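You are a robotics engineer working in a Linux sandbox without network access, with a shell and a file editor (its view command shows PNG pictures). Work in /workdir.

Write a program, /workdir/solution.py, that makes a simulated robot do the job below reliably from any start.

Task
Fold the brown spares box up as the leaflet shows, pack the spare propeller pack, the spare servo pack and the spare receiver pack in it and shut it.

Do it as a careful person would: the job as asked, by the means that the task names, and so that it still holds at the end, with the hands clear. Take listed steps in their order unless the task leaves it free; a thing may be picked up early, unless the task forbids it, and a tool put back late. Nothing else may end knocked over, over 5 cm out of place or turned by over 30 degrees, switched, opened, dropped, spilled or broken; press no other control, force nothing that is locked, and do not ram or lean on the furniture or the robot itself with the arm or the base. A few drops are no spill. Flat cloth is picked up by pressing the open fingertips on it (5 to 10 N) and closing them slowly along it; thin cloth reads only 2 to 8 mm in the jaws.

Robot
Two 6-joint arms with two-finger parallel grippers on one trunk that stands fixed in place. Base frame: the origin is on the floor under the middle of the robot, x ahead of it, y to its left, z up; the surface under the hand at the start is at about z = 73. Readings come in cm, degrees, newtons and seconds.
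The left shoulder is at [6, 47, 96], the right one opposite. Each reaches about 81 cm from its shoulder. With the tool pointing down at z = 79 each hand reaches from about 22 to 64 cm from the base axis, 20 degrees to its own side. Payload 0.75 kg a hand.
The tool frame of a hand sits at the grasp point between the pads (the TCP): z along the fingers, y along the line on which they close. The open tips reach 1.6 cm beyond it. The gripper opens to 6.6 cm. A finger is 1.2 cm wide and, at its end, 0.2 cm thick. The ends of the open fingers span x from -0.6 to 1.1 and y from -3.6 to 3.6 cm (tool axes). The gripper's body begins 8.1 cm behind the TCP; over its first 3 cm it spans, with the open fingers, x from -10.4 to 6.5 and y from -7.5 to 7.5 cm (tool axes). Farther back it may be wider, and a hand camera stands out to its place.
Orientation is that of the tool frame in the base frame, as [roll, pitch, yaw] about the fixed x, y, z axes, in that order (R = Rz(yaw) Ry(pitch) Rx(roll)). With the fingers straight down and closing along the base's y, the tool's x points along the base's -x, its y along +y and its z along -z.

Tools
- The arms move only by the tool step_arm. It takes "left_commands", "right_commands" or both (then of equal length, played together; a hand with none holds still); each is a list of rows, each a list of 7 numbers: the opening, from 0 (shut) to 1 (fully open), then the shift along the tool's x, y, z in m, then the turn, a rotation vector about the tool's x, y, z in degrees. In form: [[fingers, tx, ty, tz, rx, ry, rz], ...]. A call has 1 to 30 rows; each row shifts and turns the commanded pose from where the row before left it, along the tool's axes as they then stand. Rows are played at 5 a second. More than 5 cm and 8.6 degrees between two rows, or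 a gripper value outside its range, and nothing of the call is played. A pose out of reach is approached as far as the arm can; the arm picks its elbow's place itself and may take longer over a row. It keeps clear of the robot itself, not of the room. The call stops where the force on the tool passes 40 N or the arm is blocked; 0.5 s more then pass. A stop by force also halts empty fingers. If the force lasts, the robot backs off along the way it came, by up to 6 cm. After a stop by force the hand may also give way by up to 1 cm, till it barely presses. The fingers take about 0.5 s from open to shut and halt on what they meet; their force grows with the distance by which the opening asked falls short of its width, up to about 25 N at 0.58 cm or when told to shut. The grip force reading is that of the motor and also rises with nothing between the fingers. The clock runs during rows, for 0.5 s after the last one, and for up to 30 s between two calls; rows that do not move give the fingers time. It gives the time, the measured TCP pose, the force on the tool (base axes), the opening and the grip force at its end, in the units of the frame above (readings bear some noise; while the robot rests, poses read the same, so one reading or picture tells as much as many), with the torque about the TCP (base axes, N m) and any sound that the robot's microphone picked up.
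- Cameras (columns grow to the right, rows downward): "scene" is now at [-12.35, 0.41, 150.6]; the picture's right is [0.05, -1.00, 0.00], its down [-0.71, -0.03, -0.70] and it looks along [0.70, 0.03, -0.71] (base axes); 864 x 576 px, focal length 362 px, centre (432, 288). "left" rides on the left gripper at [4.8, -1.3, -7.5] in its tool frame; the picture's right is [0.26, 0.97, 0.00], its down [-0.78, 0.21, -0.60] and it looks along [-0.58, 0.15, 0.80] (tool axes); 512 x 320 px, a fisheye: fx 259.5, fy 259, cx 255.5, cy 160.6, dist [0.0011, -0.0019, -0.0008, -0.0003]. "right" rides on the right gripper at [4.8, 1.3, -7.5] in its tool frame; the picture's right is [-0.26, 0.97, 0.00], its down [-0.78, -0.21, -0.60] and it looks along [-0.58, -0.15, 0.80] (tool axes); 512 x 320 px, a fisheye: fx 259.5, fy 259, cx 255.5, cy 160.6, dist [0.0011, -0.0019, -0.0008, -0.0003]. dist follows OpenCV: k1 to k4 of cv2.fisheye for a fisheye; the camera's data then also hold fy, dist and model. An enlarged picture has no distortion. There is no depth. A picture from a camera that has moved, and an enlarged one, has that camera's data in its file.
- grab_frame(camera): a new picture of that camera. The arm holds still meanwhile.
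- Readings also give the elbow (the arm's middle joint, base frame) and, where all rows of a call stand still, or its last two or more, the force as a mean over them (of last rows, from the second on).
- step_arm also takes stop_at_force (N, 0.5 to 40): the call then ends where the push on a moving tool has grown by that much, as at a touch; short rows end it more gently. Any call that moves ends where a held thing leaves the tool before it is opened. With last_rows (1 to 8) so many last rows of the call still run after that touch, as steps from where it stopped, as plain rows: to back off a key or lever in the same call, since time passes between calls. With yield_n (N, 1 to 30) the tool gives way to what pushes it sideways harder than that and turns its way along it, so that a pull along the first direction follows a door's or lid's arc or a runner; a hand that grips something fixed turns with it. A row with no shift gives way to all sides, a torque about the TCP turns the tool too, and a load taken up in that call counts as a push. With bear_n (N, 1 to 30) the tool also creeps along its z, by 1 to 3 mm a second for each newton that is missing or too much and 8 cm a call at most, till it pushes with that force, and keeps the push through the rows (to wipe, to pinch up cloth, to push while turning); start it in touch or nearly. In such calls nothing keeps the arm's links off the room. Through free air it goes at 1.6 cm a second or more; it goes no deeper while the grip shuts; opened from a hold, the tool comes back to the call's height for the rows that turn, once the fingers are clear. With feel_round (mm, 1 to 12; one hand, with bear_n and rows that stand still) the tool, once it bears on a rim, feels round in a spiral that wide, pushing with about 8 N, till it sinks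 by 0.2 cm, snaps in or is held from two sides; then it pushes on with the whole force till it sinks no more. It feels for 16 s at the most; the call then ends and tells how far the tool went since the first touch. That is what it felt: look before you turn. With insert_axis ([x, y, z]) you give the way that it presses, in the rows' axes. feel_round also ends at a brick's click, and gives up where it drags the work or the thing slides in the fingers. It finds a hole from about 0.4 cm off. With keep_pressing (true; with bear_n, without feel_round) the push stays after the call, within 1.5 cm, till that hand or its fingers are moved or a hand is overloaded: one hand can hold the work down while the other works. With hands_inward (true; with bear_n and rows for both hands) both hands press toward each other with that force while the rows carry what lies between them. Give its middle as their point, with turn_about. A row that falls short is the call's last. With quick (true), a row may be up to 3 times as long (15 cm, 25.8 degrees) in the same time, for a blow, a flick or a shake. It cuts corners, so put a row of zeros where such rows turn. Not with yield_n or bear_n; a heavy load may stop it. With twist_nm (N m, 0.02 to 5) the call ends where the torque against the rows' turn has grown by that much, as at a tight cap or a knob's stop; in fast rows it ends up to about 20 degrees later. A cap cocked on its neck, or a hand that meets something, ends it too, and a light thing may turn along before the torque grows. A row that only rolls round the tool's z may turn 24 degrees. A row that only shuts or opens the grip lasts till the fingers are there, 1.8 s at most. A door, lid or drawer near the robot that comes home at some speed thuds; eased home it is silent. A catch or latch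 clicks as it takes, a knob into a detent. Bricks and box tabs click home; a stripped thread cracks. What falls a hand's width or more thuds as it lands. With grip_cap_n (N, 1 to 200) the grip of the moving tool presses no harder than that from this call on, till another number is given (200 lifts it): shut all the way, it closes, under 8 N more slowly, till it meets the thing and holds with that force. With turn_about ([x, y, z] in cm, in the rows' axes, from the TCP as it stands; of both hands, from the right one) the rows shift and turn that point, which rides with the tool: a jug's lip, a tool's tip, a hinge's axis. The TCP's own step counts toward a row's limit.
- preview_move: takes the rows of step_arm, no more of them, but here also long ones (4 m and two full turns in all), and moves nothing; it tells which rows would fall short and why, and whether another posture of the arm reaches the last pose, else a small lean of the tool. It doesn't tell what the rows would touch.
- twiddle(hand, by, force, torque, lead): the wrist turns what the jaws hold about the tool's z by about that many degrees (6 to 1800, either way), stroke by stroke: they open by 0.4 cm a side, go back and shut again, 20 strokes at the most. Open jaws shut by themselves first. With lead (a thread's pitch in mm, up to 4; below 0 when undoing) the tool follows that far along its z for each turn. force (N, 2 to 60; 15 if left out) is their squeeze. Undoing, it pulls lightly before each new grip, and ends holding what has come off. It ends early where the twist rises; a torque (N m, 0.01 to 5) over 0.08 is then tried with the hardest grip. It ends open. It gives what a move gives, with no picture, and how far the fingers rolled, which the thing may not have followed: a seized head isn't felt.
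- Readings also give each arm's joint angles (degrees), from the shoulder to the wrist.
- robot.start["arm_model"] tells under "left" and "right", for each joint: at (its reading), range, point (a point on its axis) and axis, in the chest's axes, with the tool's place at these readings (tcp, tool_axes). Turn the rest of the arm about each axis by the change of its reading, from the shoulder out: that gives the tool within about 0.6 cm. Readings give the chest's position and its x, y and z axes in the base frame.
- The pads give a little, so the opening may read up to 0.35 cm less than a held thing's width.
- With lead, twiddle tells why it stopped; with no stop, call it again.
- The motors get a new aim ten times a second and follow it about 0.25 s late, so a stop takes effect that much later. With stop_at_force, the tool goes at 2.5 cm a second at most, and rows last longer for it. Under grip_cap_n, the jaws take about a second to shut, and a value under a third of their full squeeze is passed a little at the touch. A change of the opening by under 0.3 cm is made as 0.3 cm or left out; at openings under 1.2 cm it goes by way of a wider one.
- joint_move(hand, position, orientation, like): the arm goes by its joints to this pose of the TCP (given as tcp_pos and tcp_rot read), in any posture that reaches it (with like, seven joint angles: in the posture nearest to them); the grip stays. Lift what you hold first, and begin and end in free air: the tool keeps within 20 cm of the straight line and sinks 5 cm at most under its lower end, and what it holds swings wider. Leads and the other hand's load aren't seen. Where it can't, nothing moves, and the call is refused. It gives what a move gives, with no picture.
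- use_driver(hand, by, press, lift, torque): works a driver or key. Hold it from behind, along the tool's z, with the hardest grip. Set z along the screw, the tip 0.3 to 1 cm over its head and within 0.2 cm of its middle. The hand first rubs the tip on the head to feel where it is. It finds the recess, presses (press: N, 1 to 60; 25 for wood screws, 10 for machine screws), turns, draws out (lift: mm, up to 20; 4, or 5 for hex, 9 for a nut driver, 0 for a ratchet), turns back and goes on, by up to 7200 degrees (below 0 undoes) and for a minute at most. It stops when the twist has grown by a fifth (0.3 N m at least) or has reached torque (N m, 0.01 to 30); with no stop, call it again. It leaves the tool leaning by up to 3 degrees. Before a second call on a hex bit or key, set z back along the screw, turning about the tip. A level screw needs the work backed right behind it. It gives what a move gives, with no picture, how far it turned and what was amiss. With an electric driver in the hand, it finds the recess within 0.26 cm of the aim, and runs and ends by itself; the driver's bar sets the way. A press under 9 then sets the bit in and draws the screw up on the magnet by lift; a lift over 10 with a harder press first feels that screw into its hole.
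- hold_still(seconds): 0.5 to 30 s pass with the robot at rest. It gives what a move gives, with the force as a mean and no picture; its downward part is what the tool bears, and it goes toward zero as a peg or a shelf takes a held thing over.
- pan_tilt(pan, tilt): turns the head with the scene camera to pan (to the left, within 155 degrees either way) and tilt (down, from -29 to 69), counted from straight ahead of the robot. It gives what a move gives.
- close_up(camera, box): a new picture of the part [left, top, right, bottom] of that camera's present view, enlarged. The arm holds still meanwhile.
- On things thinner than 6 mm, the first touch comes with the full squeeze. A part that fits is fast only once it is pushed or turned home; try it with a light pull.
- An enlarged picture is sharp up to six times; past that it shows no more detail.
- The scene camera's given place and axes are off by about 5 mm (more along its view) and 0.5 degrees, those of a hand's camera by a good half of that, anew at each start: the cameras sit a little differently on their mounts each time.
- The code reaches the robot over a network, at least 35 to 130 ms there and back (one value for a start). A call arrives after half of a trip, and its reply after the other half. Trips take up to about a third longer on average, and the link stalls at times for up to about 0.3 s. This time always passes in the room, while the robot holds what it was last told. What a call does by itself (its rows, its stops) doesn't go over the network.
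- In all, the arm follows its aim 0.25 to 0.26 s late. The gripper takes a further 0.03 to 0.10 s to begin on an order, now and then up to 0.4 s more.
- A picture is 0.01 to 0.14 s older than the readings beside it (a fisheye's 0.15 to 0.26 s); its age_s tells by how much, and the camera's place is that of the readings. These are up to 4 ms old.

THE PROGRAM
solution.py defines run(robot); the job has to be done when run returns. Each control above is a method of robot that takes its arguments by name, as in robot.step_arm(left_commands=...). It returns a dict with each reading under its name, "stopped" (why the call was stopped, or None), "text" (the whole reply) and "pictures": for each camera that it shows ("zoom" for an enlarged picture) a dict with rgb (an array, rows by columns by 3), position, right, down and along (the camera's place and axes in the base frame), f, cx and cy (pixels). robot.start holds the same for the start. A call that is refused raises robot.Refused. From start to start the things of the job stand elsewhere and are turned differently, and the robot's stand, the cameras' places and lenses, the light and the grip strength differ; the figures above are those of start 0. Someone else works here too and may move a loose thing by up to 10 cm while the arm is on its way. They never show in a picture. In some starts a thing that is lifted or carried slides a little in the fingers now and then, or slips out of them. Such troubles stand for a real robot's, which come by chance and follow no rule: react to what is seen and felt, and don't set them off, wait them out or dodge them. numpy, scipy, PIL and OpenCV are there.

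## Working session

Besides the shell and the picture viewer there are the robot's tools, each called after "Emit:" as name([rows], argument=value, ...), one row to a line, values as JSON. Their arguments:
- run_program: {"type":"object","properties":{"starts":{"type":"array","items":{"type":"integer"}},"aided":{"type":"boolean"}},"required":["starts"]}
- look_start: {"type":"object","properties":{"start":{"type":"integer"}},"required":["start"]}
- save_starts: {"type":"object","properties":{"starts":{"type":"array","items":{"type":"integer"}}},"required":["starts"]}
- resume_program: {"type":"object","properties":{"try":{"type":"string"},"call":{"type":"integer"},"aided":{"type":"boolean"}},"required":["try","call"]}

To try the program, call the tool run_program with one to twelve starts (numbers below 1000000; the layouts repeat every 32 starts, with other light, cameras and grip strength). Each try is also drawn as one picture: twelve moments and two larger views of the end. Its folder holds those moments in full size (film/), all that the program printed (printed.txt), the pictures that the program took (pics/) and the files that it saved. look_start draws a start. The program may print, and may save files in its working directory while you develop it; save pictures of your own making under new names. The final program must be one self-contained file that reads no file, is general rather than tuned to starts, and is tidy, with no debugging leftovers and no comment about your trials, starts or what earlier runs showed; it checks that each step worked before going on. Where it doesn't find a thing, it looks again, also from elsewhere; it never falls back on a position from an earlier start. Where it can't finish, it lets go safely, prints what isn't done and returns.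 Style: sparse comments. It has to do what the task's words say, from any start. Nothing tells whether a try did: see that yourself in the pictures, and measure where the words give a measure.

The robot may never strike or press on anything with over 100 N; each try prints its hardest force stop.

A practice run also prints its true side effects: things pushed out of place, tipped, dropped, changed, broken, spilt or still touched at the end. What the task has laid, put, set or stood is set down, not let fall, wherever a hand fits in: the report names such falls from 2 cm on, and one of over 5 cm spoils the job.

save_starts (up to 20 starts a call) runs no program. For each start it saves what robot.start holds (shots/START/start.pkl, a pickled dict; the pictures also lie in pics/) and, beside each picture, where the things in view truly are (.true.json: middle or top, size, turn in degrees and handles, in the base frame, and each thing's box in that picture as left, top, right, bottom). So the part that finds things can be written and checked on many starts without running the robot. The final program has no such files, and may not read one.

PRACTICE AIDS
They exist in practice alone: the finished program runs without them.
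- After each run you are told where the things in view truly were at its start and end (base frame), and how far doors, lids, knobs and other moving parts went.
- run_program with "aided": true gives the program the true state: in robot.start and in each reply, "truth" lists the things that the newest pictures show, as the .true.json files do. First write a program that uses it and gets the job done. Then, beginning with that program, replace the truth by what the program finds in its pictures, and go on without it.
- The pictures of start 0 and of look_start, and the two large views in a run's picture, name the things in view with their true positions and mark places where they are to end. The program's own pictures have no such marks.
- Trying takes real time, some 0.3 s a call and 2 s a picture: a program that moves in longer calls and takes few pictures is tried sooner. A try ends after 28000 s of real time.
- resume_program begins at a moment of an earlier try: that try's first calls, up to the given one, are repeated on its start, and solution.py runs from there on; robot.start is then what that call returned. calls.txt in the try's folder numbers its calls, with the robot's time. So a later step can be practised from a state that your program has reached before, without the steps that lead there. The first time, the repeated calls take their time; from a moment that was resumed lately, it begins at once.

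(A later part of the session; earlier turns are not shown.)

Emit:
run_program(starts=[150,123,111,76,5,2,8,56], aided=true)

```text
start 150: the program ran to its end; ended at 308 s after 214 calls; force stops 0; side effects: none; picture: runs/114_start150/film.png
truly, at the start (base frame, cm): brown spares box middle [48.0, 0.5, 73.1], turned -173.0 degrees; spare propeller pack middle [38.5, -38.8, 73.9], turned 112.0 degrees; brown spares box inside top [48.1, 0.3, 73.3], turned -173.0 degrees; spare servo pack middle [33.7, 28.1, 74.0], turned 169.0 degrees; spare receiver pack middle [66.0, 23.9, 74.0], turned 19.0 degrees; brown spares box right lid wing middle [40.9, -23.4, 73.1], turned to 0.0 degrees (shut 90.0, open 0.0); brown spares box right back ear middle [38.5, -12.2, 73.1], turned to 0.0 degrees (shut 90.0, open 0.0); brown spares box lid middle [50.8, -21.9, 73.1], turned to 0.0 degrees (shut 90.0, open 0.0); brown spares box back wall middle [49.4, -11.0, 73.1], turned to -0.0 degrees (shut 90.0, open 0.0); brown spares box lid flap middle [52.1, -32.4, 73.1], turned to 0.0 degrees (shut 90.0, open 0.0); brown spares box right front ear middle [35.7, 10.8, 73.1], turned to -0.0 degrees (shut 90.0, open 0.0); brown spares box left lid wing middle [60.8, -21.0, 73.1], turned to 0.0 degrees (shut 90.0, open 0.0); brown spares box right side middle [37.1, -0.9, 73.1], turned to 0.0 degrees (shut 90.0, open 0.0); brown spares box left back ear middle [60.4, -9.6, 73.1], turned to 0.0 degrees (shut 90.0, open 0.0); brown spares box wall top middle [46.3, 14.6, 73.1], turned to -0.0 degrees (shut 90.0, open 0.0); brown spares box front wall middle [46.6, 11.9, 73.1], turned to -0.0 degrees (shut 90.0, open 0.0)
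truly, at the end (base frame, cm): brown spares box middle [37.4, 3.7, 73.1], turned -178.0 degrees; spare propeller pack middle [38.9, -42.1, 73.9], turned -179.0 degrees; brown spares box inside top [37.4, 3.5, 73.3], turned -178.0 degrees; spare servo pack middle [34.5, 31.0, 74.0], turned -180.0 degrees; spare receiver pack middle [66.0, 23.9, 74.0], turned 19.0 degrees; brown spares box left side middle [46.1, 4.0, 75.5], turned to 88.6 degrees (shut 90.0, open 0.0); brown spares box back wall middle [37.8, -7.9, 73.1], turned to -0.0 degrees (shut 90.0, open 0.0); brown spares box right back ear middle [28.2, -8.0, 75.4], turned to -17.8 degrees (shut 90.0, open 0.0); brown spares box left front ear middle [46.9, 15.5, 75.5], turned to -23.5 degrees (shut 90.0, open 0.0); brown spares box right side middle [28.6, 3.4, 75.5], turned to 86.6 degrees (shut 90.0, open 0.0); brown spares box left back ear middle [47.5, -7.3, 75.5], turned to -23.5 degrees (shut 90.0, open 0.0); brown spares box front wall middle [37.0, 15.2, 73.2], turned to 0.0 degrees (shut 90.0, open 0.0); brown spares box wall top middle [36.9, 17.9, 73.2], turned to 0.0 degrees (shut 90.0, open 0.0); brown spares box lid middle [38.1, -18.8, 73.1], turned to -0.0 degrees (shut 90.0, open 0.0); brown spares box inner wall middle [36.8, 20.5, 73.2], turned to -0.0 degrees (shut 90.0, open 0.0); brown spares box right lid wing middle [28.1, -19.5, 73.2], turned to 0.4 degrees (shut 90.0, open 0.0)
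truly, parts that move: brown spares box right lid wing turns from 90 (shut) to 0 (open) degrees: 0 at the start, 0 to 0.4 on the way, 0.4 at the end; brown spares box right back ear turns from 90 (shut) to 0 (open) degrees: 0 at the start, -37.3 to 0.3 on the way, -17.8 at the end; brown spares box lid turns from 90 (shut) to 0 (open) degrees: 0 at the start, -0.2 to 0 on the way, -0 at the end; brown spares box back wall turns from 90 (shut) to 0 (open) degrees: -0 at the start, -0 to 0.2 on the way, -0 at the end; brown spares box lid flap turns from 90 (shut) to 0 (open) degrees: 0 at the start, 0 to 0.7 on the way, 0.7 at the end; brown spares box right front ear turns from 90 (shut) to 0 (open) degrees: -0 at the start, -37.3 to -0 on the way, -17.7 at the end; brown spares box left lid wing turns from 90 (shut) to 0 (open) degrees: 0 at the start, 0 to 0.6 on the way, 0.6 at the end; brown spares box right side turns from 90 (shut) to 0 (open) degrees: 0 at the start, 0 to 149.3 on the way, 86.6 at the end

start 123: the program ran to its end; ended at 271 s after 192 calls; force stops 0; side effects: none; picture: runs/114_start123/film.png
truly, at the start (base frame, cm): brown spares box middle [42.4, 8.6, 73.1], turned 148.0 degrees; spare propeller pack middle [60.5, -24.8, 73.9], turned 85.0 degrees; brown spares box inside top [42.4, 8.5, 73.3], turned 148.0 degrees; spare servo pack middle [43.7, 35.4, 74.0], turned 141.0 degrees; spare receiver pack middle [58.3, 31.4, 74.0], turned -86.0 degrees; brown spares box back wall middle [36.4, -1.2, 73.1], turned to -0.0 degrees (shut 90.0, open 0.0); brown spares box lid middle [30.6, -10.5, 73.1], turned to -0.0 degrees (shut 90.0, open 0.0); brown spares box right front ear middle [39.3, 24.4, 73.1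], turned to 0.0 degrees (shut 90.0, open 0.0); brown spares box left back ear middle [45.8, -6.9, 73.1], turned to 0.0 degrees (shut 90.0, open 0.0); brown spares box right back ear middle [27.1, 4.6, 73.1], turned to 0.0 degrees (shut 90.0, open 0.0); brown spares box left lid wing middle [39.0, -16.1, 73.1], turned to 0.0 degrees (shut 90.0, open 0.0); brown spares box right lid wing middle [21.9, -5.5, 73.1], turned to 0.0 degrees (shut 90.0, open 0.0); brown spares box lid flap middle [25.1, -19.5, 73.1], turned to 0.0 degrees (shut 90.0, open 0.0); brown spares box right side middle [33.1, 14.4, 73.1], turned to 0.0 degrees (shut 90.0, open 0.0); brown spares box wall top middle [49.9, 20.7, 73.1], turned to -0.0 degrees (shut 90.0, open 0.0); brown spares box inner wall middle [51.3, 23.0, 73.1], turned to -0.0 degrees (shut 90.0, open 0.0)
truly, at the end (base frame, cm): brown spares box middle [36.9, 3.1, 73.1], turned -180.0 degrees; spare propeller pack middle [60.5, -24.8, 73.9], turned 85.0 degrees; brown spares box inside top [36.9, 3.0, 73.3], turned -180.0 degrees; spare servo pack middle [43.7, 35.4, 74.0], turned 141.0 degrees; spare receiver pack middle [58.3, 31.4, 74.0], turned -86.0 degrees; brown spares box left side middle [45.7, 3.2, 75.5], turned to 87.0 degrees (shut 90.0, open 0.0); brown spares box back wall middle [36.9, -8.4, 73.2], turned to 0.0 degrees (shut 90.0, open 0.0); brown spares box right back ear middle [27.2, -8.2, 75.4], turned to -22.0 degrees (shut 90.0, open 0.0); brown spares box left front ear middle [46.4, 14.8, 75.5], turned to -15.7 degrees (shut 90.0, open 0.0); brown spares box right side middle [28.1, 3.1, 75.5], turned to 87.4 degrees (shut 90.0, open 0.0); brown spares box left back ear middle [46.4, -8.2, 75.5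], turned to -15.7 degrees (shut 90.0, open 0.0); brown spares box front wall middle [36.8, 14.7, 73.2], turned to 0.0 degrees (shut 90.0, open 0.0); brown spares box wall top middle [36.8, 17.3, 73.2], turned to 0.0 degrees (shut 90.0, open 0.0); brown spares box lid middle [37.0, -19.4, 73.1], turned to -0.0 degrees (shut 90.0, open 0.0); brown spares box inner wall middle [36.8, 20.0, 73.2], turned to 0.0 degrees (shut 90.0, open 0.0); brown spares box right lid wing middle [27.0, -19.8, 73.2], turned to 0.5 degrees (shut 90.0, open 0.0)
truly, parts that move: brown spares box back wall turns from 90 (shut) to 0 (open) degrees: -0 at the start, -0 to 0.1 on the way, 0 at the end; brown spares box lid turns from 90 (shut) to 0 (open) degrees: -0 at the start, -0.1 to -0 on the way, -0 at the end; brown spares box right front ear turns from 90 (shut) to 0 (open) degrees: 0 at the start, -46.9 to 0 on the way, -22 at the end; brown spares box left back ear turns from 90 (shut) to 0 (open) degrees: 0 at the start, -33.3 to 0.1 on the way, -15.7 at the end; brown spares box right back ear turns from 90 (shut) to 0 (open) degrees: 0 at the start, -46.9 to 0.3 on the way, -22 at the end; brown spares box left lid wing turns from 90 (shut) to 0 (open) degrees: 0 at the start, 0 to 0.9 on the way, 0.8 at the end; brown spares box right lid wing turns from 90 (shut) to 0 (open) degrees: 0 at the start, 0 to 0.6 on the way, 0.5 at the end; brown spares box lid flap turns from 90 (shut) to 0 (open) degrees: 0 at the start, 0 to 0.4 on the way, 0.4 at the end

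start 111: the program ran to its end; ended at 292 s after 206 calls; force stops 0; side effects: none; picture: runs/114_start111/film.png
truly, at the start (base frame, cm): brown spares box middle [41.1, 14.0, 73.1], turned -172.0 degrees; spare propeller pack middle [50.9, -26.5, 73.9], turned -162.0 degrees; brown spares box inside top [41.2, 13.8, 73.3], turned -172.0 degrees; spare servo pack middle [56.9, 33.7, 74.0], turned 95.0 degrees; spare receiver pack middle [44.8, 43.8, 74.0], turned 141.0 degrees; brown spares box right back ear middle [31.8, 1.1, 73.1], turned to 0.0 degrees (shut 90.0, open 0.0); brown spares box right lid wing middle [34.3, -10.0, 73.1], turned to 0.0 degrees (shut 90.0, open 0.0); brown spares box back wall middle [42.7, 2.5, 73.1], turned to -0.0 degrees (shut 90.0, open 0.0); brown spares box lid middle [44.2, -8.4, 73.1], turned to 0.0 degrees (shut 90.0, open 0.0); brown spares box inner wall middle [38.8, 30.7, 73.1], turned to 0.0 degrees (shut 90.0, open 0.0); brown spares box wall top middle [39.2, 28.0, 73.1], turned to -0.0 degrees (shut 90.0, open 0.0); brown spares box right side middle [30.2, 12.4, 73.1], turned to 0.0 degrees (shut 90.0, open 0.0); brown spares box front wall middle [39.6, 25.4, 73.1], turned to -0.0 degrees (shut 90.0, open 0.0); brown spares box left front ear middle [50.4, 27.1, 73.1], turned to -0.0 degrees (shut 90.0, open 0.0); brown spares box left back ear middle [53.6, 4.1, 73.1], turned to 0.0 degrees (shut 90.0, open 0.0); brown spares box left lid wing middle [54.2, -7.3, 73.1], turned to 0.0 degrees (shut 90.0, open 0.0)
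truly, at the end (base frame, cm): brown spares box middle [38.0, 3.6, 73.1], turned -178.0 degrees; spare propeller pack middle [57.6, -29.2, 73.9], turned -135.0 degrees; brown spares box inside top [38.0, 3.5, 73.3], turned -178.0 degrees; spare servo pack middle [56.9, 33.7, 74.0], turned 95.0 degrees; spare receiver pack middle [44.8, 43.8, 74.0], turned 141.0 degrees; brown spares box left side middle [46.6, 3.9, 75.5], turned to 89.6 degrees (shut 90.0, open 0.0); brown spares box back wall middle [38.3, -7.9, 73.2], turned to 0.0 degrees (shut 90.0, open 0.0); brown spares box left front ear middle [47.8, 15.2, 75.5], turned to -30.6 degrees (shut 90.0, open 0.0); brown spares box right back ear middle [28.7, -8.0, 75.4], turned to -16.8 degrees (shut 90.0, open 0.0); brown spares box right side middle [29.2, 3.4, 75.5], turned to 86.6 degrees (shut 90.0, open 0.0); brown spares box left back ear middle [48.3, -7.2, 75.5], turned to -30.7 degrees (shut 90.0, open 0.0); brown spares box front wall middle [37.6, 15.2, 73.2], turned to 0.1 degrees (shut 90.0, open 0.0); brown spares box wall top middle [37.6, 17.8, 73.2], turned to -0.0 degrees (shut 90.0, open 0.0); brown spares box lid middle [38.6, -18.9, 73.2], turned to -0.0 degrees (shut 90.0, open 0.0); brown spares box inner wall middle [37.5, 20.5, 73.2], turned to -0.0 degrees (shut 90.0, open 0.0); brown spares box right lid wing middle [28.6, -19.5, 73.2], turned to 0.4 degrees (shut 90.0, open 0.0)
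truly, parts that move: brown spares box right back ear turns from 90 (shut) to 0 (open) degrees: 0 at the start, -38.1 to 0.3 on the way, -16.8 at the end; brown spares box right lid wing turns from 90 (shut) to 0 (open) degrees: 0 at the start, 0 to 0.4 on the way, 0.4 at the end; brown spares box back wall turns from 90 (shut) to 0 (open) degrees: -0 at the start, -0 to 0.1 on the way, 0 at the end; brown spares box lid turns from 90 (shut) to 0 (open) degrees: 0 at the start, -0.1 to 0 on the way, -0 at the end; brown spares box inner wall turns from 90 (shut) to 0 (open) degrees: 0 at the start, 0 to 0 on the way, -0 at the end; brown spares box wall top turns from 90 (shut) to 0 (open) degrees: -0 at the start, -0 to -0 on the way, -0 at the end; brown spares box right side turns from 90 (shut) to 0 (open) degrees: 0 at the start, 0 to 149.6 on the way, 86.6 at the end; brown spares box front wall turns from 90 (shut) to 0 (open) degrees: -0 at the start, -0 to 0.2 on the way, 0.1 at the end

start 76: the program ran to its end; ended at 304 s after 202 calls; force stops 0; side effects: none; picture: runs/114_start76/film.png
truly, at the start (base frame, cm): brown spares box middle [39.9, 4.0, 73.1], turned -171.0 degrees; spare propeller pack middle [29.8, -36.2, 73.9], turned -48.0 degrees; brown spares box inside top [39.9, 3.8, 73.3], turned -171.0 degrees; spare servo pack middle [31.8, 29.0, 74.0], turned -126.0 degrees; spare receiver pack middle [32.4, 38.7, 74.0], turned 62.0 degrees; brown spares box inner wall middle [37.2, 20.6, 73.1], turned to 0.0 degrees (shut 90.0, open 0.0); brown spares box wall top middle [37.6, 18.0, 73.1], turned to -0.0 degrees (shut 90.0, open 0.0); brown spares box right back ear middle [30.8, -9.1, 73.1], turned to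 0.0 degrees (shut 90.0, open 0.0); brown spares box front wall middle [38.0, 15.3, 73.1], turned to -0.0 degrees (shut 90.0, open 0.0); brown spares box back wall middle [41.7, -7.4, 73.1], turned to -0.0 degrees (shut 90.0, open 0.0); brown spares box right side middle [29.0, 2.2, 73.1], turned to 0.0 degrees (shut 90.0, open 0.0); brown spares box right front ear middle [27.1, 13.8, 73.1], turned to -0.0 degrees (shut 90.0, open 0.0); brown spares box right lid wing middle [33.6, -20.2, 73.1], turned to 0.0 degrees (shut 90.0, open 0.0); brown spares box left front ear middle [48.8, 17.3, 73.1], turned to -0.0 degrees (shut 90.0, open 0.0); brown spares box lid middle [43.5, -18.3, 73.1], turned to 0.0 degrees (shut 90.0, open 0.0); brown spares box left back ear middle [52.6, -5.6, 73.1], turned to 0.0 degrees (shut 90.0, open 0.0)
truly, at the end (base frame, cm): brown spares box middle [37.8, 3.5, 73.1], turned -178.0 degrees; spare propeller pack middle [53.2, -38.6, 73.9], turned 0.0 degrees; brown spares box inside top [37.8, 3.4, 73.3], turned -178.0 degrees; spare servo pack middle [31.8, 29.0, 74.0], turned -126.0 degrees; spare receiver pack middle [32.4, 38.7, 74.0], turned 62.0 degrees; brown spares box left side middle [46.6, 3.9, 75.5], turned to 86.7 degrees (shut 90.0, open 0.0); brown spares box back wall middle [38.3, -8.0, 73.2], turned to 0.0 degrees (shut 90.0, open 0.0); brown spares box right back ear middle [28.4, -8.0, 75.5], turned to -27.2 degrees (shut 90.0, open 0.0); brown spares box left front ear middle [46.8, 15.6, 75.5], turned to -12.8 degrees (shut 90.0, open 0.0); brown spares box left back ear middle [47.6, -7.5, 75.5], turned to -12.8 degrees (shut 90.0, open 0.0); brown spares box right side middle [29.1, 3.2, 75.5], turned to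 88.8 degrees (shut 90.0, open 0.0); brown spares box front wall middle [37.4, 15.1, 73.2], turned to 0.2 degrees (shut 90.0, open 0.0); brown spares box wall top middle [37.3, 17.7, 73.2], turned to 0.0 degrees (shut 90.0, open 0.0); brown spares box lid middle [38.7, -19.0, 73.2], turned to -0.0 degrees (shut 90.0, open 0.0); brown spares box inner wall middle [37.2, 20.4, 73.2], turned to 0.0 degrees (shut 90.0, open 0.0); brown spares box right lid wing middle [28.7, -19.7, 73.2], turned to 0.4 degrees (shut 90.0, open 0.0)
truly, parts that move: brown spares box inner wall turns from 90 (shut) to 0 (open) degrees: 0 at the start, 0 to 0 on the way, 0 at the end; brown spares box wall top turns from 90 (shut) to 0 (open) degrees: -0 at the start, -0 to -0 on the way, 0 at the end; brown spares box right back ear turns from 90 (shut) to 0 (open) degrees: 0 at the start, -56.2 to 0.1 on the way, -27.2 at the end; brown spares box front wall turns from 90 (shut) to 0 (open) degrees: -0 at the start, -0 to 0.2 on the way, 0.2 at the end; brown spares box back wall turns from 90 (shut) to 0 (open) degrees: -0 at the start, -0 to 0.1 on the way, 0 at the end; brown spares box right side turns from 90 (shut) to 0 (open) degrees: 0 at the start, 0 to 154.4 on the way, 88.8 at the end; brown spares box right front ear turns from 90 (shut) to 0 (open) degrees: -0 at the start, -56.2 to -0 on the way, -27.2 at the end; brown spares box right lid wing turns from 90 (shut) to 0 (open) degrees: 0 at the start, 0 to 0.4 on the way, 0.4 at the end

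start 5: the program ran to its end; ended at 366 s after 251 calls; force stops 0; side effects: none; picture: runs/114_start5/film.png
truly, at the start (base frame, cm): brown spares box middle [47.0, 7.8, 73.1], turned 153.0 degrees; spare propeller pack middle [55.0, -29.5, 73.9], turned 85.0 degrees; brown spares box inside top [46.9, 7.6, 73.3], turned 153.0 degrees; spare servo pack middle [43.6, 37.8, 74.0], turned -170.0 degrees; spare receiver pack middle [34.1, 28.4, 74.0], turned 25.0 degrees; brown spares box right front ear middle [42.6, 23.2, 73.1], turned to -0.0 degrees (shut 90.0, open 0.0); brown spares box right lid wing middle [27.6, -8.0, 73.1], turned to 0.0 degrees (shut 90.0, open 0.0); brown spares box inner wall middle [54.7, 22.8, 73.1], turned to 0.0 degrees (shut 90.0, open 0.0); brown spares box right back ear middle [32.0, 2.6, 73.1], turned to 0.0 degrees (shut 90.0, open 0.0); brown spares box wall top middle [53.5, 20.4, 73.1], turned to -0.0 degrees (shut 90.0, open 0.0); brown spares box lid middle [36.7, -12.3, 73.1], turned to 0.0 degrees (shut 90.0, open 0.0); brown spares box front wall middle [52.3, 18.0, 73.1], turned to -0.0 degrees (shut 90.0, open 0.0); brown spares box back wall middle [41.7, -2.5, 73.1], turned to -0.0 degrees (shut 90.0, open 0.0); brown spares box lid flap middle [31.9, -21.6, 73.1], turned to 0.0 degrees (shut 90.0, open 0.0); brown spares box right side middle [37.2, 12.8, 73.1], turned to 0.0 degrees (shut 90.0, open 0.0); brown spares box left lid wing middle [45.5, -17.1, 73.1], turned to 0.0 degrees (shut 90.0, open 0.0)
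truly, at the end (base frame, cm): brown spares box middle [37.3, 3.8, 73.1], turned -180.0 degrees; spare propeller pack middle [56.2, -31.0, 73.9], turned 46.0 degrees; brown spares box inside top [37.3, 3.6, 73.3], turned -180.0 degrees; spare servo pack middle [43.6, 37.8, 74.0], turned -170.0 degrees; spare receiver pack middle [33.6, 33.7, 74.0], turned 90.0 degrees; brown spares box left side middle [46.0, 3.8, 75.5], turned to 88.1 degrees (shut 90.0, open 0.0); brown spares box back wall middle [37.3, -7.8, 73.1], turned to 0.0 degrees (shut 90.0, open 0.0); brown spares box right back ear middle [27.7, -7.6, 75.4], turned to -18.5 degrees (shut 90.0, open 0.0); brown spares box left front ear middle [47.0, 15.4, 75.5], turned to -20.4 degrees (shut 90.0, open 0.0); brown spares box right side middle [28.5, 3.7, 75.5], turned to 86.9 degrees (shut 90.0, open 0.0); brown spares box left back ear middle [47.0, -7.5, 75.5], turned to -20.5 degrees (shut 90.0, open 0.0); brown spares box front wall middle [37.2, 15.3, 73.2], turned to 0.1 degrees (shut 90.0, open 0.0); brown spares box wall top middle [37.2, 18.0, 73.2], turned to 0.0 degrees (shut 90.0, open 0.0); brown spares box lid middle [37.4, -18.8, 73.1], turned to -0.0 degrees (shut 90.0, open 0.0); brown spares box inner wall middle [37.2, 20.6, 73.2], turned to 0.0 degrees (shut 90.0, open 0.0); brown spares box right lid wing middle [27.4, -19.1, 73.2], turned to 0.5 degrees (shut 90.0, open 0.0)
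truly, parts that move: brown spares box right front ear turns from 90 (shut) to 0 (open) degrees: -0 at the start, -38.4 to -0 on the way, -18.5 at the end; brown spares box right lid wing turns from 90 (shut) to 0 (open) degrees: 0 at the start, 0 to 0.5 on the way, 0.5 at the end; brown spares box inner wall turns from 90 (shut) to 0 (open) degrees: 0 at the start, 0 to 0 on the way, 0 at the end; brown spares box right back ear turns from 90 (shut) to 0 (open) degrees: 0 at the start, -38.3 to 0.1 on the way, -18.5 at the end; brown spares box wall top turns from 90 (shut) to 0 (open) degrees: -0 at the start, -0 to -0 on the way, 0 at the end; brown spares box lid turns from 90 (shut) to 0 (open) degrees: 0 at the start, -0.1 to 0 on the way, -0 at the end; brown spares box front wall turns from 90 (shut) to 0 (open) degrees: -0 at the start, -0 to 0.2 on the way, 0.1 at the end; brown spares box back wall turns from 90 (shut) to 0 (open) degrees: -0 at the start, -0 to 0.1 on the way, 0 at the end

start 2: the program ran to its end; ended at 285 s after 194 calls; force stops 0; side effects: none; picture: runs/114_start2/film.png
truly, at the start (base frame, cm): brown spares box middle [38.3, 6.2, 73.1], turned -179.0 degrees; spare propeller pack middle [46.5, -38.0, 73.9], turned -42.0 degrees; brown spares box inside top [38.3, 6.0, 73.3], turned -179.0 degrees; spare servo pack middle [47.6, 32.6, 74.0], turned 152.0 degrees; spare receiver pack middle [58.7, 33.4, 74.0], turned -3.0 degrees; brown spares box inner wall middle [38.0, 23.1, 73.1], turned to 0.0 degrees (shut 90.0, open 0.0); brown spares box wall top middle [38.1, 20.4, 73.1], turned to -0.0 degrees (shut 90.0, open 0.0); brown spares box front wall middle [38.1, 17.7, 73.1], turned to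 -0.0 degrees (shut 90.0, open 0.0); brown spares box back wall middle [38.5, -5.3, 73.1], turned to -0.0 degrees (shut 90.0, open 0.0); brown spares box right front ear middle [27.1, 17.8, 73.1], turned to -0.0 degrees (shut 90.0, open 0.0); brown spares box right back ear middle [27.5, -5.5, 73.1], turned to 0.0 degrees (shut 90.0, open 0.0); brown spares box left front ear middle [49.1, 18.2, 73.1], turned to -0.0 degrees (shut 90.0, open 0.0); brown spares box lid middle [38.7, -16.3, 73.1], turned to 0.0 degrees (shut 90.0, open 0.0); brown spares box right lid wing middle [28.7, -16.8, 73.1], turned to 0.0 degrees (shut 90.0, open 0.0); brown spares box right side middle [27.3, 6.0, 73.1], turned to 0.0 degrees (shut 90.0, open 0.0); brown spares box left back ear middle [49.5, -5.1, 73.1], turned to 0.0 degrees (shut 90.0, open 0.0)
truly, at the end (base frame, cm): brown spares box middle [37.6, 3.4, 73.1], turned -179.0 degrees; spare propeller pack middle [46.2, -39.3, 73.9], turned -135.0 degrees; brown spares box inside top [37.6, 3.2, 73.3], turned -179.0 degrees; spare servo pack middle [47.6, 32.6, 74.0], turned 152.0 degrees; spare receiver pack middle [58.7, 33.4, 74.0], turned -3.0 degrees; brown spares box left side middle [46.3, 3.5, 75.5], turned to 87.1 degrees (shut 90.0, open 0.0); brown spares box back wall middle [37.8, -8.1, 73.1], turned to 0.0 degrees (shut 90.0, open 0.0); brown spares box left front ear middle [46.9, 15.2, 75.5], turned to -14.9 degrees (shut 90.0, open 0.0); brown spares box right back ear middle [28.0, -8.0, 75.5], turned to -23.3 degrees (shut 90.0, open 0.0); brown spares box right side middle [28.8, 3.3, 75.5], turned to 88.0 degrees (shut 90.0, open 0.0); brown spares box left back ear middle [47.2, -7.8, 75.5], turned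 to -14.9 degrees (shut 90.0, open 0.0); brown spares box front wall middle [37.4, 14.9, 73.2], turned to 0.1 degrees (shut 90.0, open 0.0); brown spares box wall top middle [37.4, 17.6, 73.2], turned to -0.0 degrees (shut 90.0, open 0.0); brown spares box lid middle [37.9, -19.1, 73.1], turned to -0.0 degrees (shut 90.0, open 0.0); brown spares box inner wall middle [37.3, 20.2, 73.2], turned to -0.0 degrees (shut 90.0, open 0.0); brown spares box right lid wing middle [27.9, -19.6, 73.2], turned to 0.3 degrees (shut 90.0, open 0.0)
truly, parts that move: brown spares box inner wall turns from 90 (shut) to 0 (open) degrees: 0 at the start, 0 to 0 on the way, -0 at the end; brown spares box wall top turns from 90 (shut) to 0 (open) degrees: -0 at the start, -0 to -0 on the way, -0 at the end; brown spares box front wall turns from 90 (shut) to 0 (open) degrees: -0 at the start, -0 to 0.2 on the way, 0.1 at the end; brown spares box back wall turns from 90 (shut) to 0 (open) degrees: -0 at the start, -0 to 0.2 on the way, 0 at the end; brown spares box right front ear turns from 90 (shut) to 0 (open) degrees: -0 at the start, -48.7 to -0 on the way, -23.2 at the end; brown spares box right back ear turns from 90 (shut) to 0 (open) degrees: 0 at the start, -48.7 to 0 on the way, -23.3 at the end; brown spares box left front ear turns from 90 (shut) to 0 (open) degrees: -0 at the start, -32.8 to -0 on the way, -14.9 at the end; brown spares box lid turns from 90 (shut) to 0 (open) degrees: 0 at the start, -0.2 to 0 on the way, -0 at the end

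start 8: the program ran to its end; ended at 303 s after 201 calls; force stops 0; side effects: none; picture: runs/114_start8/film.png
truly, at the start (base frame, cm): brown spares box middle [51.4, 0.9, 73.1], turned -178.0 degrees; spare propeller pack middle [41.4, -40.6, 73.9], turned 21.0 degrees; brown spares box inside top [51.4, 0.7, 73.3], turned -178.0 degrees; spare servo pack middle [44.9, 26.6, 74.0], turned 97.0 degrees; spare receiver pack middle [58.3, 34.3, 74.0], turned 79.0 degrees; brown spares box right front ear middle [39.9, 12.1, 73.1], turned to -0.0 degrees (shut 90.0, open 0.0); brown spares box right back ear middle [40.9, -11.1, 73.1], turned to 0.0 degrees (shut 90.0, open 0.0); brown spares box right side middle [40.4, 0.4, 73.1], turned to 0.0 degrees (shut 90.0, open 0.0); brown spares box right lid wing middle [42.4, -22.4, 73.1], turned to 0.0 degrees (shut 90.0, open 0.0); brown spares box wall top middle [50.8, 15.1, 73.1], turned to -0.0 degrees (shut 90.0, open 0.0); brown spares box front wall middle [50.9, 12.4, 73.1], turned to -0.0 degrees (shut 90.0, open 0.0); brown spares box inner wall middle [50.7, 17.7, 73.1], turned to 0.0 degrees (shut 90.0, open 0.0); brown spares box back wall middle [51.9, -10.7, 73.1], turned to -0.0 degrees (shut 90.0, open 0.0); brown spares box lid middle [52.4, -21.6, 73.1], turned to 0.0 degrees (shut 90.0, open 0.0); brown spares box left front ear middle [61.9, 13.1, 73.1], turned to -0.0 degrees (shut 90.0, open 0.0)
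truly, at the end (base frame, cm): brown spares box middle [37.5, 3.5, 73.1], turned -179.0 degrees; spare propeller pack middle [41.4, -40.6, 73.9], turned 21.0 degrees; brown spares box inside top [37.5, 3.3, 73.3], turned -179.0 degrees; spare servo pack middle [44.8, 30.9, 74.0], turned 180.0 degrees; spare receiver pack middle [58.3, 34.3, 74.0], turned 79.0 degrees; brown spares box left side middle [46.2, 3.6, 75.5], turned to 88.7 degrees (shut 90.0, open 0.0); brown spares box back wall middle [37.6, -8.0, 73.1], turned to 0.0 degrees (shut 90.0, open 0.0); brown spares box right back ear middle [27.8, -7.8, 75.5], turned to -25.4 degrees (shut 90.0, open 0.0); brown spares box left front ear middle [47.3, 15.1, 75.5], turned to -24.4 degrees (shut 90.0, open 0.0); brown spares box right side middle [28.8, 3.4, 75.5], turned to 88.3 degrees (shut 90.0, open 0.0); brown spares box left back ear middle [47.4, -7.6, 75.5], turned to -24.4 degrees (shut 90.0, open 0.0); brown spares box front wall middle [37.4, 15.0, 73.2], turned to 0.0 degrees (shut 90.0, open 0.0); brown spares box wall top middle [37.4, 17.7, 73.2], turned to 0.0 degrees (shut 90.0, open 0.0); brown spares box lid middle [37.7, -19.0, 73.1], turned to -0.0 degrees (shut 90.0, open 0.0); brown spares box inner wall middle [37.4, 20.4, 73.2], turned to -0.0 degrees (shut 90.0, open 0.0); brown spares box right lid wing middle [27.7, -19.4, 73.2], turned to 0.6 degrees (shut 90.0, open 0.0)
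truly, parts that move: brown spares box right front ear turns from 90 (shut) to 0 (open) degrees: -0 at the start, -51.6 to -0 on the way, -25.3 at the end; brown spares box right back ear turns from 90 (shut) to 0 (open) degrees: 0 at the start, -51.6 to 0.2 on the way, -25.4 at the end; brown spares box right side turns from 90 (shut) to 0 (open) degrees: 0 at the start, 0 to 153.1 on the way, 88.3 at the end; brown spares box right lid wing turns from 90 (shut) to 0 (open) degrees: 0 at the start, 0 to 0.6 on the way, 0.6 at the end; brown spares box wall top turns from 90 (shut) to 0 (open) degrees: -0 at the start, -0 to -0 on the way, 0 at the end; brown spares box front wall turns from 90 (shut) to 0 (open) degrees: -0 at the start, -0 to 0.1 on the way, 0 at the end; brown spares box inner wall turns from 90 (shut) to 0 (open) degrees: 0 at the start, 0 to 0 on the way, -0 at the end; brown spares box back wall turns from 90 (shut) to 0 (open) degrees: -0 at the start, -0 to 0.2 on the way, 0 at the end

start 56: the program ran to its end; ended at 291 s after 203 calls; force stops 0; side effects: none; picture: runs/114_start56/film.png
truly, at the start (base frame, cm): brown spares box middle [43.5, -2.0, 73.1], turned 179.0 degrees; spare propeller pack middle [38.3, -45.8, 73.9], turned 17.0 degrees; brown spares box inside top [43.5, -2.2, 73.3], turned 179.0 degrees; spare servo pack middle [65.1, 17.8, 74.0], turned 20.0 degrees; spare receiver pack middle [51.2, 23.7, 74.0], turned -116.0 degrees; brown spares box right front ear middle [32.6, 9.8, 73.1], turned to -0.0 degrees (shut 90.0, open 0.0); brown spares box wall top middle [43.7, 12.2, 73.1], turned to -0.0 degrees (shut 90.0, open 0.0); brown spares box inner wall middle [43.7, 14.8, 73.1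], turned to 0.0 degrees (shut 90.0, open 0.0); brown spares box front wall middle [43.6, 9.5, 73.1], turned to -0.0 degrees (shut 90.0, open 0.0); brown spares box right back ear middle [32.4, -13.4, 73.1], turned to 0.0 degrees (shut 90.0, open 0.0); brown spares box right side middle [32.5, -1.9, 73.1], turned to 0.0 degrees (shut 90.0, open 0.0); brown spares box right lid wing middle [33.2, -24.8, 73.1], turned to 0.0 degrees (shut 90.0, open 0.0); brown spares box back wall middle [43.3, -13.6, 73.1], turned to -0.0 degrees (shut 90.0, open 0.0); brown spares box lid middle [43.2, -24.6, 73.1], turned to 0.0 degrees (shut 90.0, open 0.0); brown spares box left front ear middle [54.6, 9.6, 73.1], turned to -0.0 degrees (shut 90.0, open 0.0); brown spares box lid flap middle [43.1, -35.1, 73.1], turned to 0.0 degrees (shut 90.0, open 0.0)
truly, at the end (base frame, cm): brown spares box middle [37.0, 3.1, 73.1], turned -179.0 degrees; spare propeller pack middle [38.3, -45.8, 73.9], turned 17.0 degrees; brown spares box inside top [37.0, 3.0, 73.3], turned -179.0 degrees; spare servo pack middle [65.1, 17.8, 74.0], turned 20.0 degrees; spare receiver pack middle [56.4, 27.3, 74.0], turned -179.0 degrees; brown spares box left side middle [45.7, 3.3, 75.5], turned to 88.1 degrees (shut 90.0, open 0.0); brown spares box back wall middle [37.3, -8.4, 73.2], turned to 0.1 degrees (shut 90.0, open 0.0); brown spares box right back ear middle [27.7, -8.4, 75.4], turned to -18.0 degrees (shut 90.0, open 0.0); brown spares box left front ear middle [46.5, 14.9, 75.5], turned to -20.9 degrees (shut 90.0, open 0.0); brown spares box right side middle [28.2, 2.9, 75.5], turned to 86.7 degrees (shut 90.0, open 0.0); brown spares box left back ear middle [46.9, -7.9, 75.5], turned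 to -20.9 degrees (shut 90.0, open 0.0); brown spares box front wall middle [36.7, 14.7, 73.2], turned to 0.0 degrees (shut 90.0, open 0.0); brown spares box wall top middle [36.7, 17.3, 73.2], turned to 0.0 degrees (shut 90.0, open 0.0); brown spares box lid middle [37.5, -19.4, 73.2], turned to -0.1 degrees (shut 90.0, open 0.0); brown spares box inner wall middle [36.6, 20.0, 73.2], turned to -0.0 degrees (shut 90.0, open 0.0); brown spares box right lid wing middle [27.5, -19.9, 73.2], turned to 0.3 degrees (shut 90.0, open 0.0)
truly, parts that move: brown spares box right front ear turns from 90 (shut) to 0 (open) degrees: -0 at the start, -39.7 to -0 on the way, -18 at the end; brown spares box wall top turns from 90 (shut) to 0 (open) degrees: -0 at the start, -0 to -0 on the way, 0 at the end; brown spares box inner wall turns from 90 (shut) to 0 (open) degrees: 0 at the start, 0 to 0 on the way, -0 at the end; brown spares box front wall turns from 90 (shut) to 0 (open) degrees: -0 at the start, -0 to 0.1 on the way, 0 at the end; brown spares box right back ear turns from 90 (shut) to 0 (open) degrees: 0 at the start, -39.7 to 0.1 on the way, -18 at the end; brown spares box right side turns from 90 (shut) to 0 (open) degrees: 0 at the start, 0 to 149.9 on the way, 86.7 at the end; brown spares box right lid wing turns from 90 (shut) to 0 (open) degrees: 0 at the start, 0 to 0.4 on the way, 0.3 at the end; brown spares box back wall turns from 90 (shut) to 0 (open) degrees: -0 at the start, -0 to 0.1 on the way, 0.1 at the end
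```

```bash
cd /workdir; for d in runs/114_*; do echo "## $d"; cat $d/printed.txt | grep -v "^==" | cut -c1-150; grep -h "edge\|lift\|nudge\|pressed" $d/log.txt | cut -c1-210; done
```

```text
## runs/114_start111
 119 edge 0.02 [13.2 0] [16 -0.3 -1.9] [8 -2.9 24] 
 125 lift 2:[15.7,0.1,5.4,-24.7] 5:[16.3,1.1,6.1,-24.3] 10:[17.1,3.4,2.8,-22.4] 15:[15.7,1.7,6,-25.6] 19:[14.5,-0.1,7.6,-25.6] 0.29 3.26 [0.4 -0.8 -1.4] rs=20
 136   nudge [10.2 3.6] [8 -2.9 -4.1] [-12 -0.9 -19] [13 -1 19] 
 149 pressed 2.38 [6 1.8] 9 [0.5 0.5 0.6] [-6 0.3 19] rs=150 rfe=-38 rbe=-38
 172 edge 0.11 [13.6 0.1] [-16 -1 -1.1] [-14 -2.6 25] 
 177 lift 2:[16.6,1,2.4,-20.5] 8:[16.3,1.1,2.9,-18.7] 13:[12.8,4.5,-1.1,-18.3] 21:[15.3,2.1,-0.2,-20] 0.30 0.66 [1 0.2 0.1] ls=22
 202 pressed 2.45 [5.8 1.8] 11 [0.4 0.4 0.6] [10 -4.7 14] ls=152 lfe=-46 lbe=-46
## runs/114_start123
 98 edge 0.03 [13.4 0] [17 -1.7 -3.9] [12 -2.5 23] 
 104 lift 3:[17.2,2.4,2.7,-23.6] 6:[16.8,2.3,2.1,-22.9] 9:[16.5,2.2,3.4,-23] 14:[16.4,1.5,3.4,-23] 18:[14.4,-0.3,6.4,-23] 0.21 3.49 [0.5 -0.3 -0.3] rs=19
 115   nudge [12.7 2] [17 -5 2.3] [-10 3.1 -22] [10 -6 24] 
 116   nudge [11.8 2.8] [18 -8 -6] [-10 2.2 -21] [9 -6 24] 
 129 pressed 2.45 [5.8 1.8] 9 [0.4 0.5 0.6] [-2.9 -1.8 16] rs=152 rfe=-47 rbe=-47
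 161 edge 0.15 [13.3 0.3] [-15 -2.2 -1.7] [-12 -1.2 26] 
 164 lift 9:[13.9,3.5,-0.9,-24.3] 18:[16.9,0.5,2.4,-24.1] 0.22 0.00 [-0.2 -0 -0.1] ls=19
 188 pressed 2.40 [6 1.9] 10 [0.3 0.4 0.5] [7 -2.4 14] ls=148 lfe=-33 lbe=-33
## runs/114_start150
 128 edge 0.10 [13.2 0] [14 2.1 0.3] [6 -6 24] 
 135 lift 2:[15.3,-0.9,6.4,-23.9] 6:[17.2,3.1,1.4,-24.4] 9:[16.2,1.8,4.3,-27] 12:[16.9,2.7,3.2,-26.9] 17:[15.7,1.4,4,-26.8] 20:[13.6,-1.8,9.1,-26.5] 0.35 3.77 [1 0.2 0.2] rs=21
 146   nudge [10.8 3.2] [10 -2.6 -2.4] [-7 5 -25] [6 -6 27] 
 159 pressed 2.43 [5.8 1.9] 9 [0.5 0.5 0.6] [-4.8 0.7 18] rs=149 rfe=-37 rbe=-37
 182 edge -0.01 [13.4 0.4] [-14 -3.2 -2.3] [-15 -1.6 25] 
 185 lift 11:[14.7,2.7,1.2,-21.6] 24:[15.2,2,-0.3,-17.8] 0.36 0.00 [-0.7 -0.4 -0.3] ls=24
 210 pressed 2.31 [6.1 1.8] 11 [0.4 0.4 0.5] [11 -4.1 15] ls=150 lfe=-41 lbe=-41
## runs/114_start2
 109 edge 0.00 [13.2 0] [16 -0.5 -3.9] [10 -1.8 26] 
 115 lift 4:[18.7,4.4,-2,-20.4] 7:[16.8,2.4,0.5,-20.8] 12:[15.9,1.7,1.1,-20.5] 16:[15.9,0.9,1.6,-20.9] 22:[14,-1.2,5.1,-21.6] 0.29 2.89 [0.7 -0.8 -0.2] rs=22
 139 pressed 2.37 [5.8 1.7] 10 [0.5 0.5 0.7] [-3.2 -2.2 16] rs=152 rfe=-49 rbe=-49
 162 edge 0.04 [13.4 0.1] [-17 -0.8 -0.4] [-12 -0.3 25] 
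 166 lift 9:[15.8,1.5,0.7,-22] 16:[13.5,3.9,-2,-20.3] 26:[15,2.4,-3.5,-22] 0.44 -0.69 [-0.3 0.1 -0.2] ls=26
 190 pressed 2.36 [5.8 1.9] 10 [0.4 0.4 0.5] [12 -4.7 14] ls=148 lfe=-33 lbe=-33
## runs/114_start5
 156 edge 0.12 [13.4 0.1] [16 -2.6 -3.6] [11 -2.6 24] 
 163 lift 2:[15.7,0.5,5.7,-26] 4:[16.6,2.1,5.1,-29.1] 7:[16.4,1.9,5.3,-30] 10:[17,2.6,4.3,-26.4] 15:[15.5,1.2,6.7,-23.5] 23:[14.6,0.1,5.6,-25.1] 0.40 4.25 [-0.8 0.3 -0.7] rs=24
 174   nudge [10.4 3] [7 -0.9 0.4] [-7 6 -22] [7 -6 22] 
 187 pressed 2.48 [6 1.9] 9 [0.5 0.5 0.6] [-5 -0.5 19] rs=150 rfe=-38 rbe=-38
 219 edge 0.24 [13.6 0.3] [-16 -0.9 -2.9] [-14 -1.7 25] 
 223 lift 6:[15.2,2.2,-0.4,-22.4] 14:[16.4,0.9,1.4,-20.3] 21:[16.2,1.3,0.5,-19.8] 0.32 -0.45 [-0.1 -0.1 -0.5] ls=22
 247 pressed 2.61 [6 2.1] 10 [0.4 0.4 0.5] [10 -3.9 13] ls=150 lfe=-39 lbe=-39
## runs/114_start56
 109 edge 0.11 [13.4 0.1] [16 -0.2 -3.6] [12 0.6 23] 
 115 lift 3:[16,0.2,1,-24.9] 6:[15.3,-0.2,4,-26.1] 9:[17.4,3.2,0.9,-25] 13:[15.8,1.5,4.4,-24.3] 18:[16.2,2.1,1.8,-24.3] 0.28 3.83 [0.2 0.3 -0.3] rs=19
 126   nudge [10.1 3.3] [4 2.6 2.9] [-8 4 -22] [7 -7 27] 
 139 pressed 2.40 [5.9 1.8] 9 [0.4 0.5 0.6] [-4.7 0 18] rs=150 rfe=-40 rbe=-40
 171 edge 0.01 [13.2 0.1] [-16 -1.3 -0.6] [-14 -1 26] 
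 175 lift 8:[13.4,4,-1.4,-25.6] 18:[16.7,0.8,1.8,-25.5] 29:[14.9,2.4,-3.1,-22] 0.53 -1.00 [-0.1 -0.6 -0.5] ls=29
 199 pressed 2.34 [5.9 1.8] 10 [0.4 0.4 0.5] [11 -4.8 15] ls=150 lfe=-39 lbe=-39
## runs/114_start76
 118 edge 0.04 [13.4 0] [17 -2.1 -5] [9 -1.8 20] 
 125 lift 2:[16.2,0.7,3.7,-25.7] 5:[16.6,2,3.1,-26.3] 8:[15.5,0.5,5.7,-27.1] 11:[16.8,3.1,4.8,-26.2] 13:[15.6,1,7.1,-28.5] 19:[16.5,2.8,3.8,-30.2] 0.31 4.70 [-0.3 -0.6 -0.5] rs=20
 136   nudge [10.2 3.5] [10 -2.8 -8] [-9 2.9 -22] [11 -0.6 19] 
 149 pressed 2.42 [5.8 1.7] 9 [0.5 0.5 0.8] [-1.9 -3.6 15] rs=154 rfe=-56 rbe=-56
 172 edge -0.01 [13.4 0.2] [-15 -2.8 -1.9] [-12 -1.6 26] 
 175 lift 10:[13.9,3.4,-0.4,-25.5] 24:[14.9,2.2,-0.5,-22.8] 0.35 0.00 [-0.1 0 -0.3] ls=24
 198 pressed 2.31 [5.9 1.9] 9 [0.3 0.4 0.5] [11 -4.6 15] ls=148 lfe=-31 lbe=-31
## runs/114_start8
 118 edge -0.05 [13.3 -0] [15 0.4 -1.6] [10 -4.9 25] 
 124 lift 3:[17.5,2.7,0.3,-20.2] 6:[14.8,-0.4,6,-20.8] 11:[15.9,1.1,4.9,-18.8] 16:[17.3,3,2.2,-18.8] 22:[14.8,0.1,3.9,-21.8] 0.37 2.99 [1.2 -0.5 -0.5] rs=22
 147 pressed 2.36 [5.7 1.7] 9 [0.5 0.5 0.7] [-2.7 -2.7 15] rs=153 rfe=-52 rbe=-52
 170 edge 0.01 [13.5 0.1] [-14 -3.5 -3.6] [-12 -0.1 25] 
 173 lift 8:[14.8,2.5,2.2,-23.2] 19:[17.5,-0.1,3.7,-22.5] 0.24 0.00 [0.3 0.2 -0.2] ls=19
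 197 pressed 2.32 [6 1.8] 10 [0.4 0.4 0.5] [11 -4.8 14] ls=150 lfe=-42 lbe=-42
```

```bash
cd /workdir && python3 dev/final.py && cp solution.py bak/sol_115.py && rm -rf bak/src_115 && cp -r src bak/src_115 && grep -n "note\|fmt\|truth\|open(" solution.py; awk 'length > 170' solution.py | wc -l
```

```text
undefined {'itertools', 're', 'contextlib', 'functools', 'np', 'cv2', 'Rot'}
unused attrs set()
unused def run
unused globals set()
1756 lines
0
```

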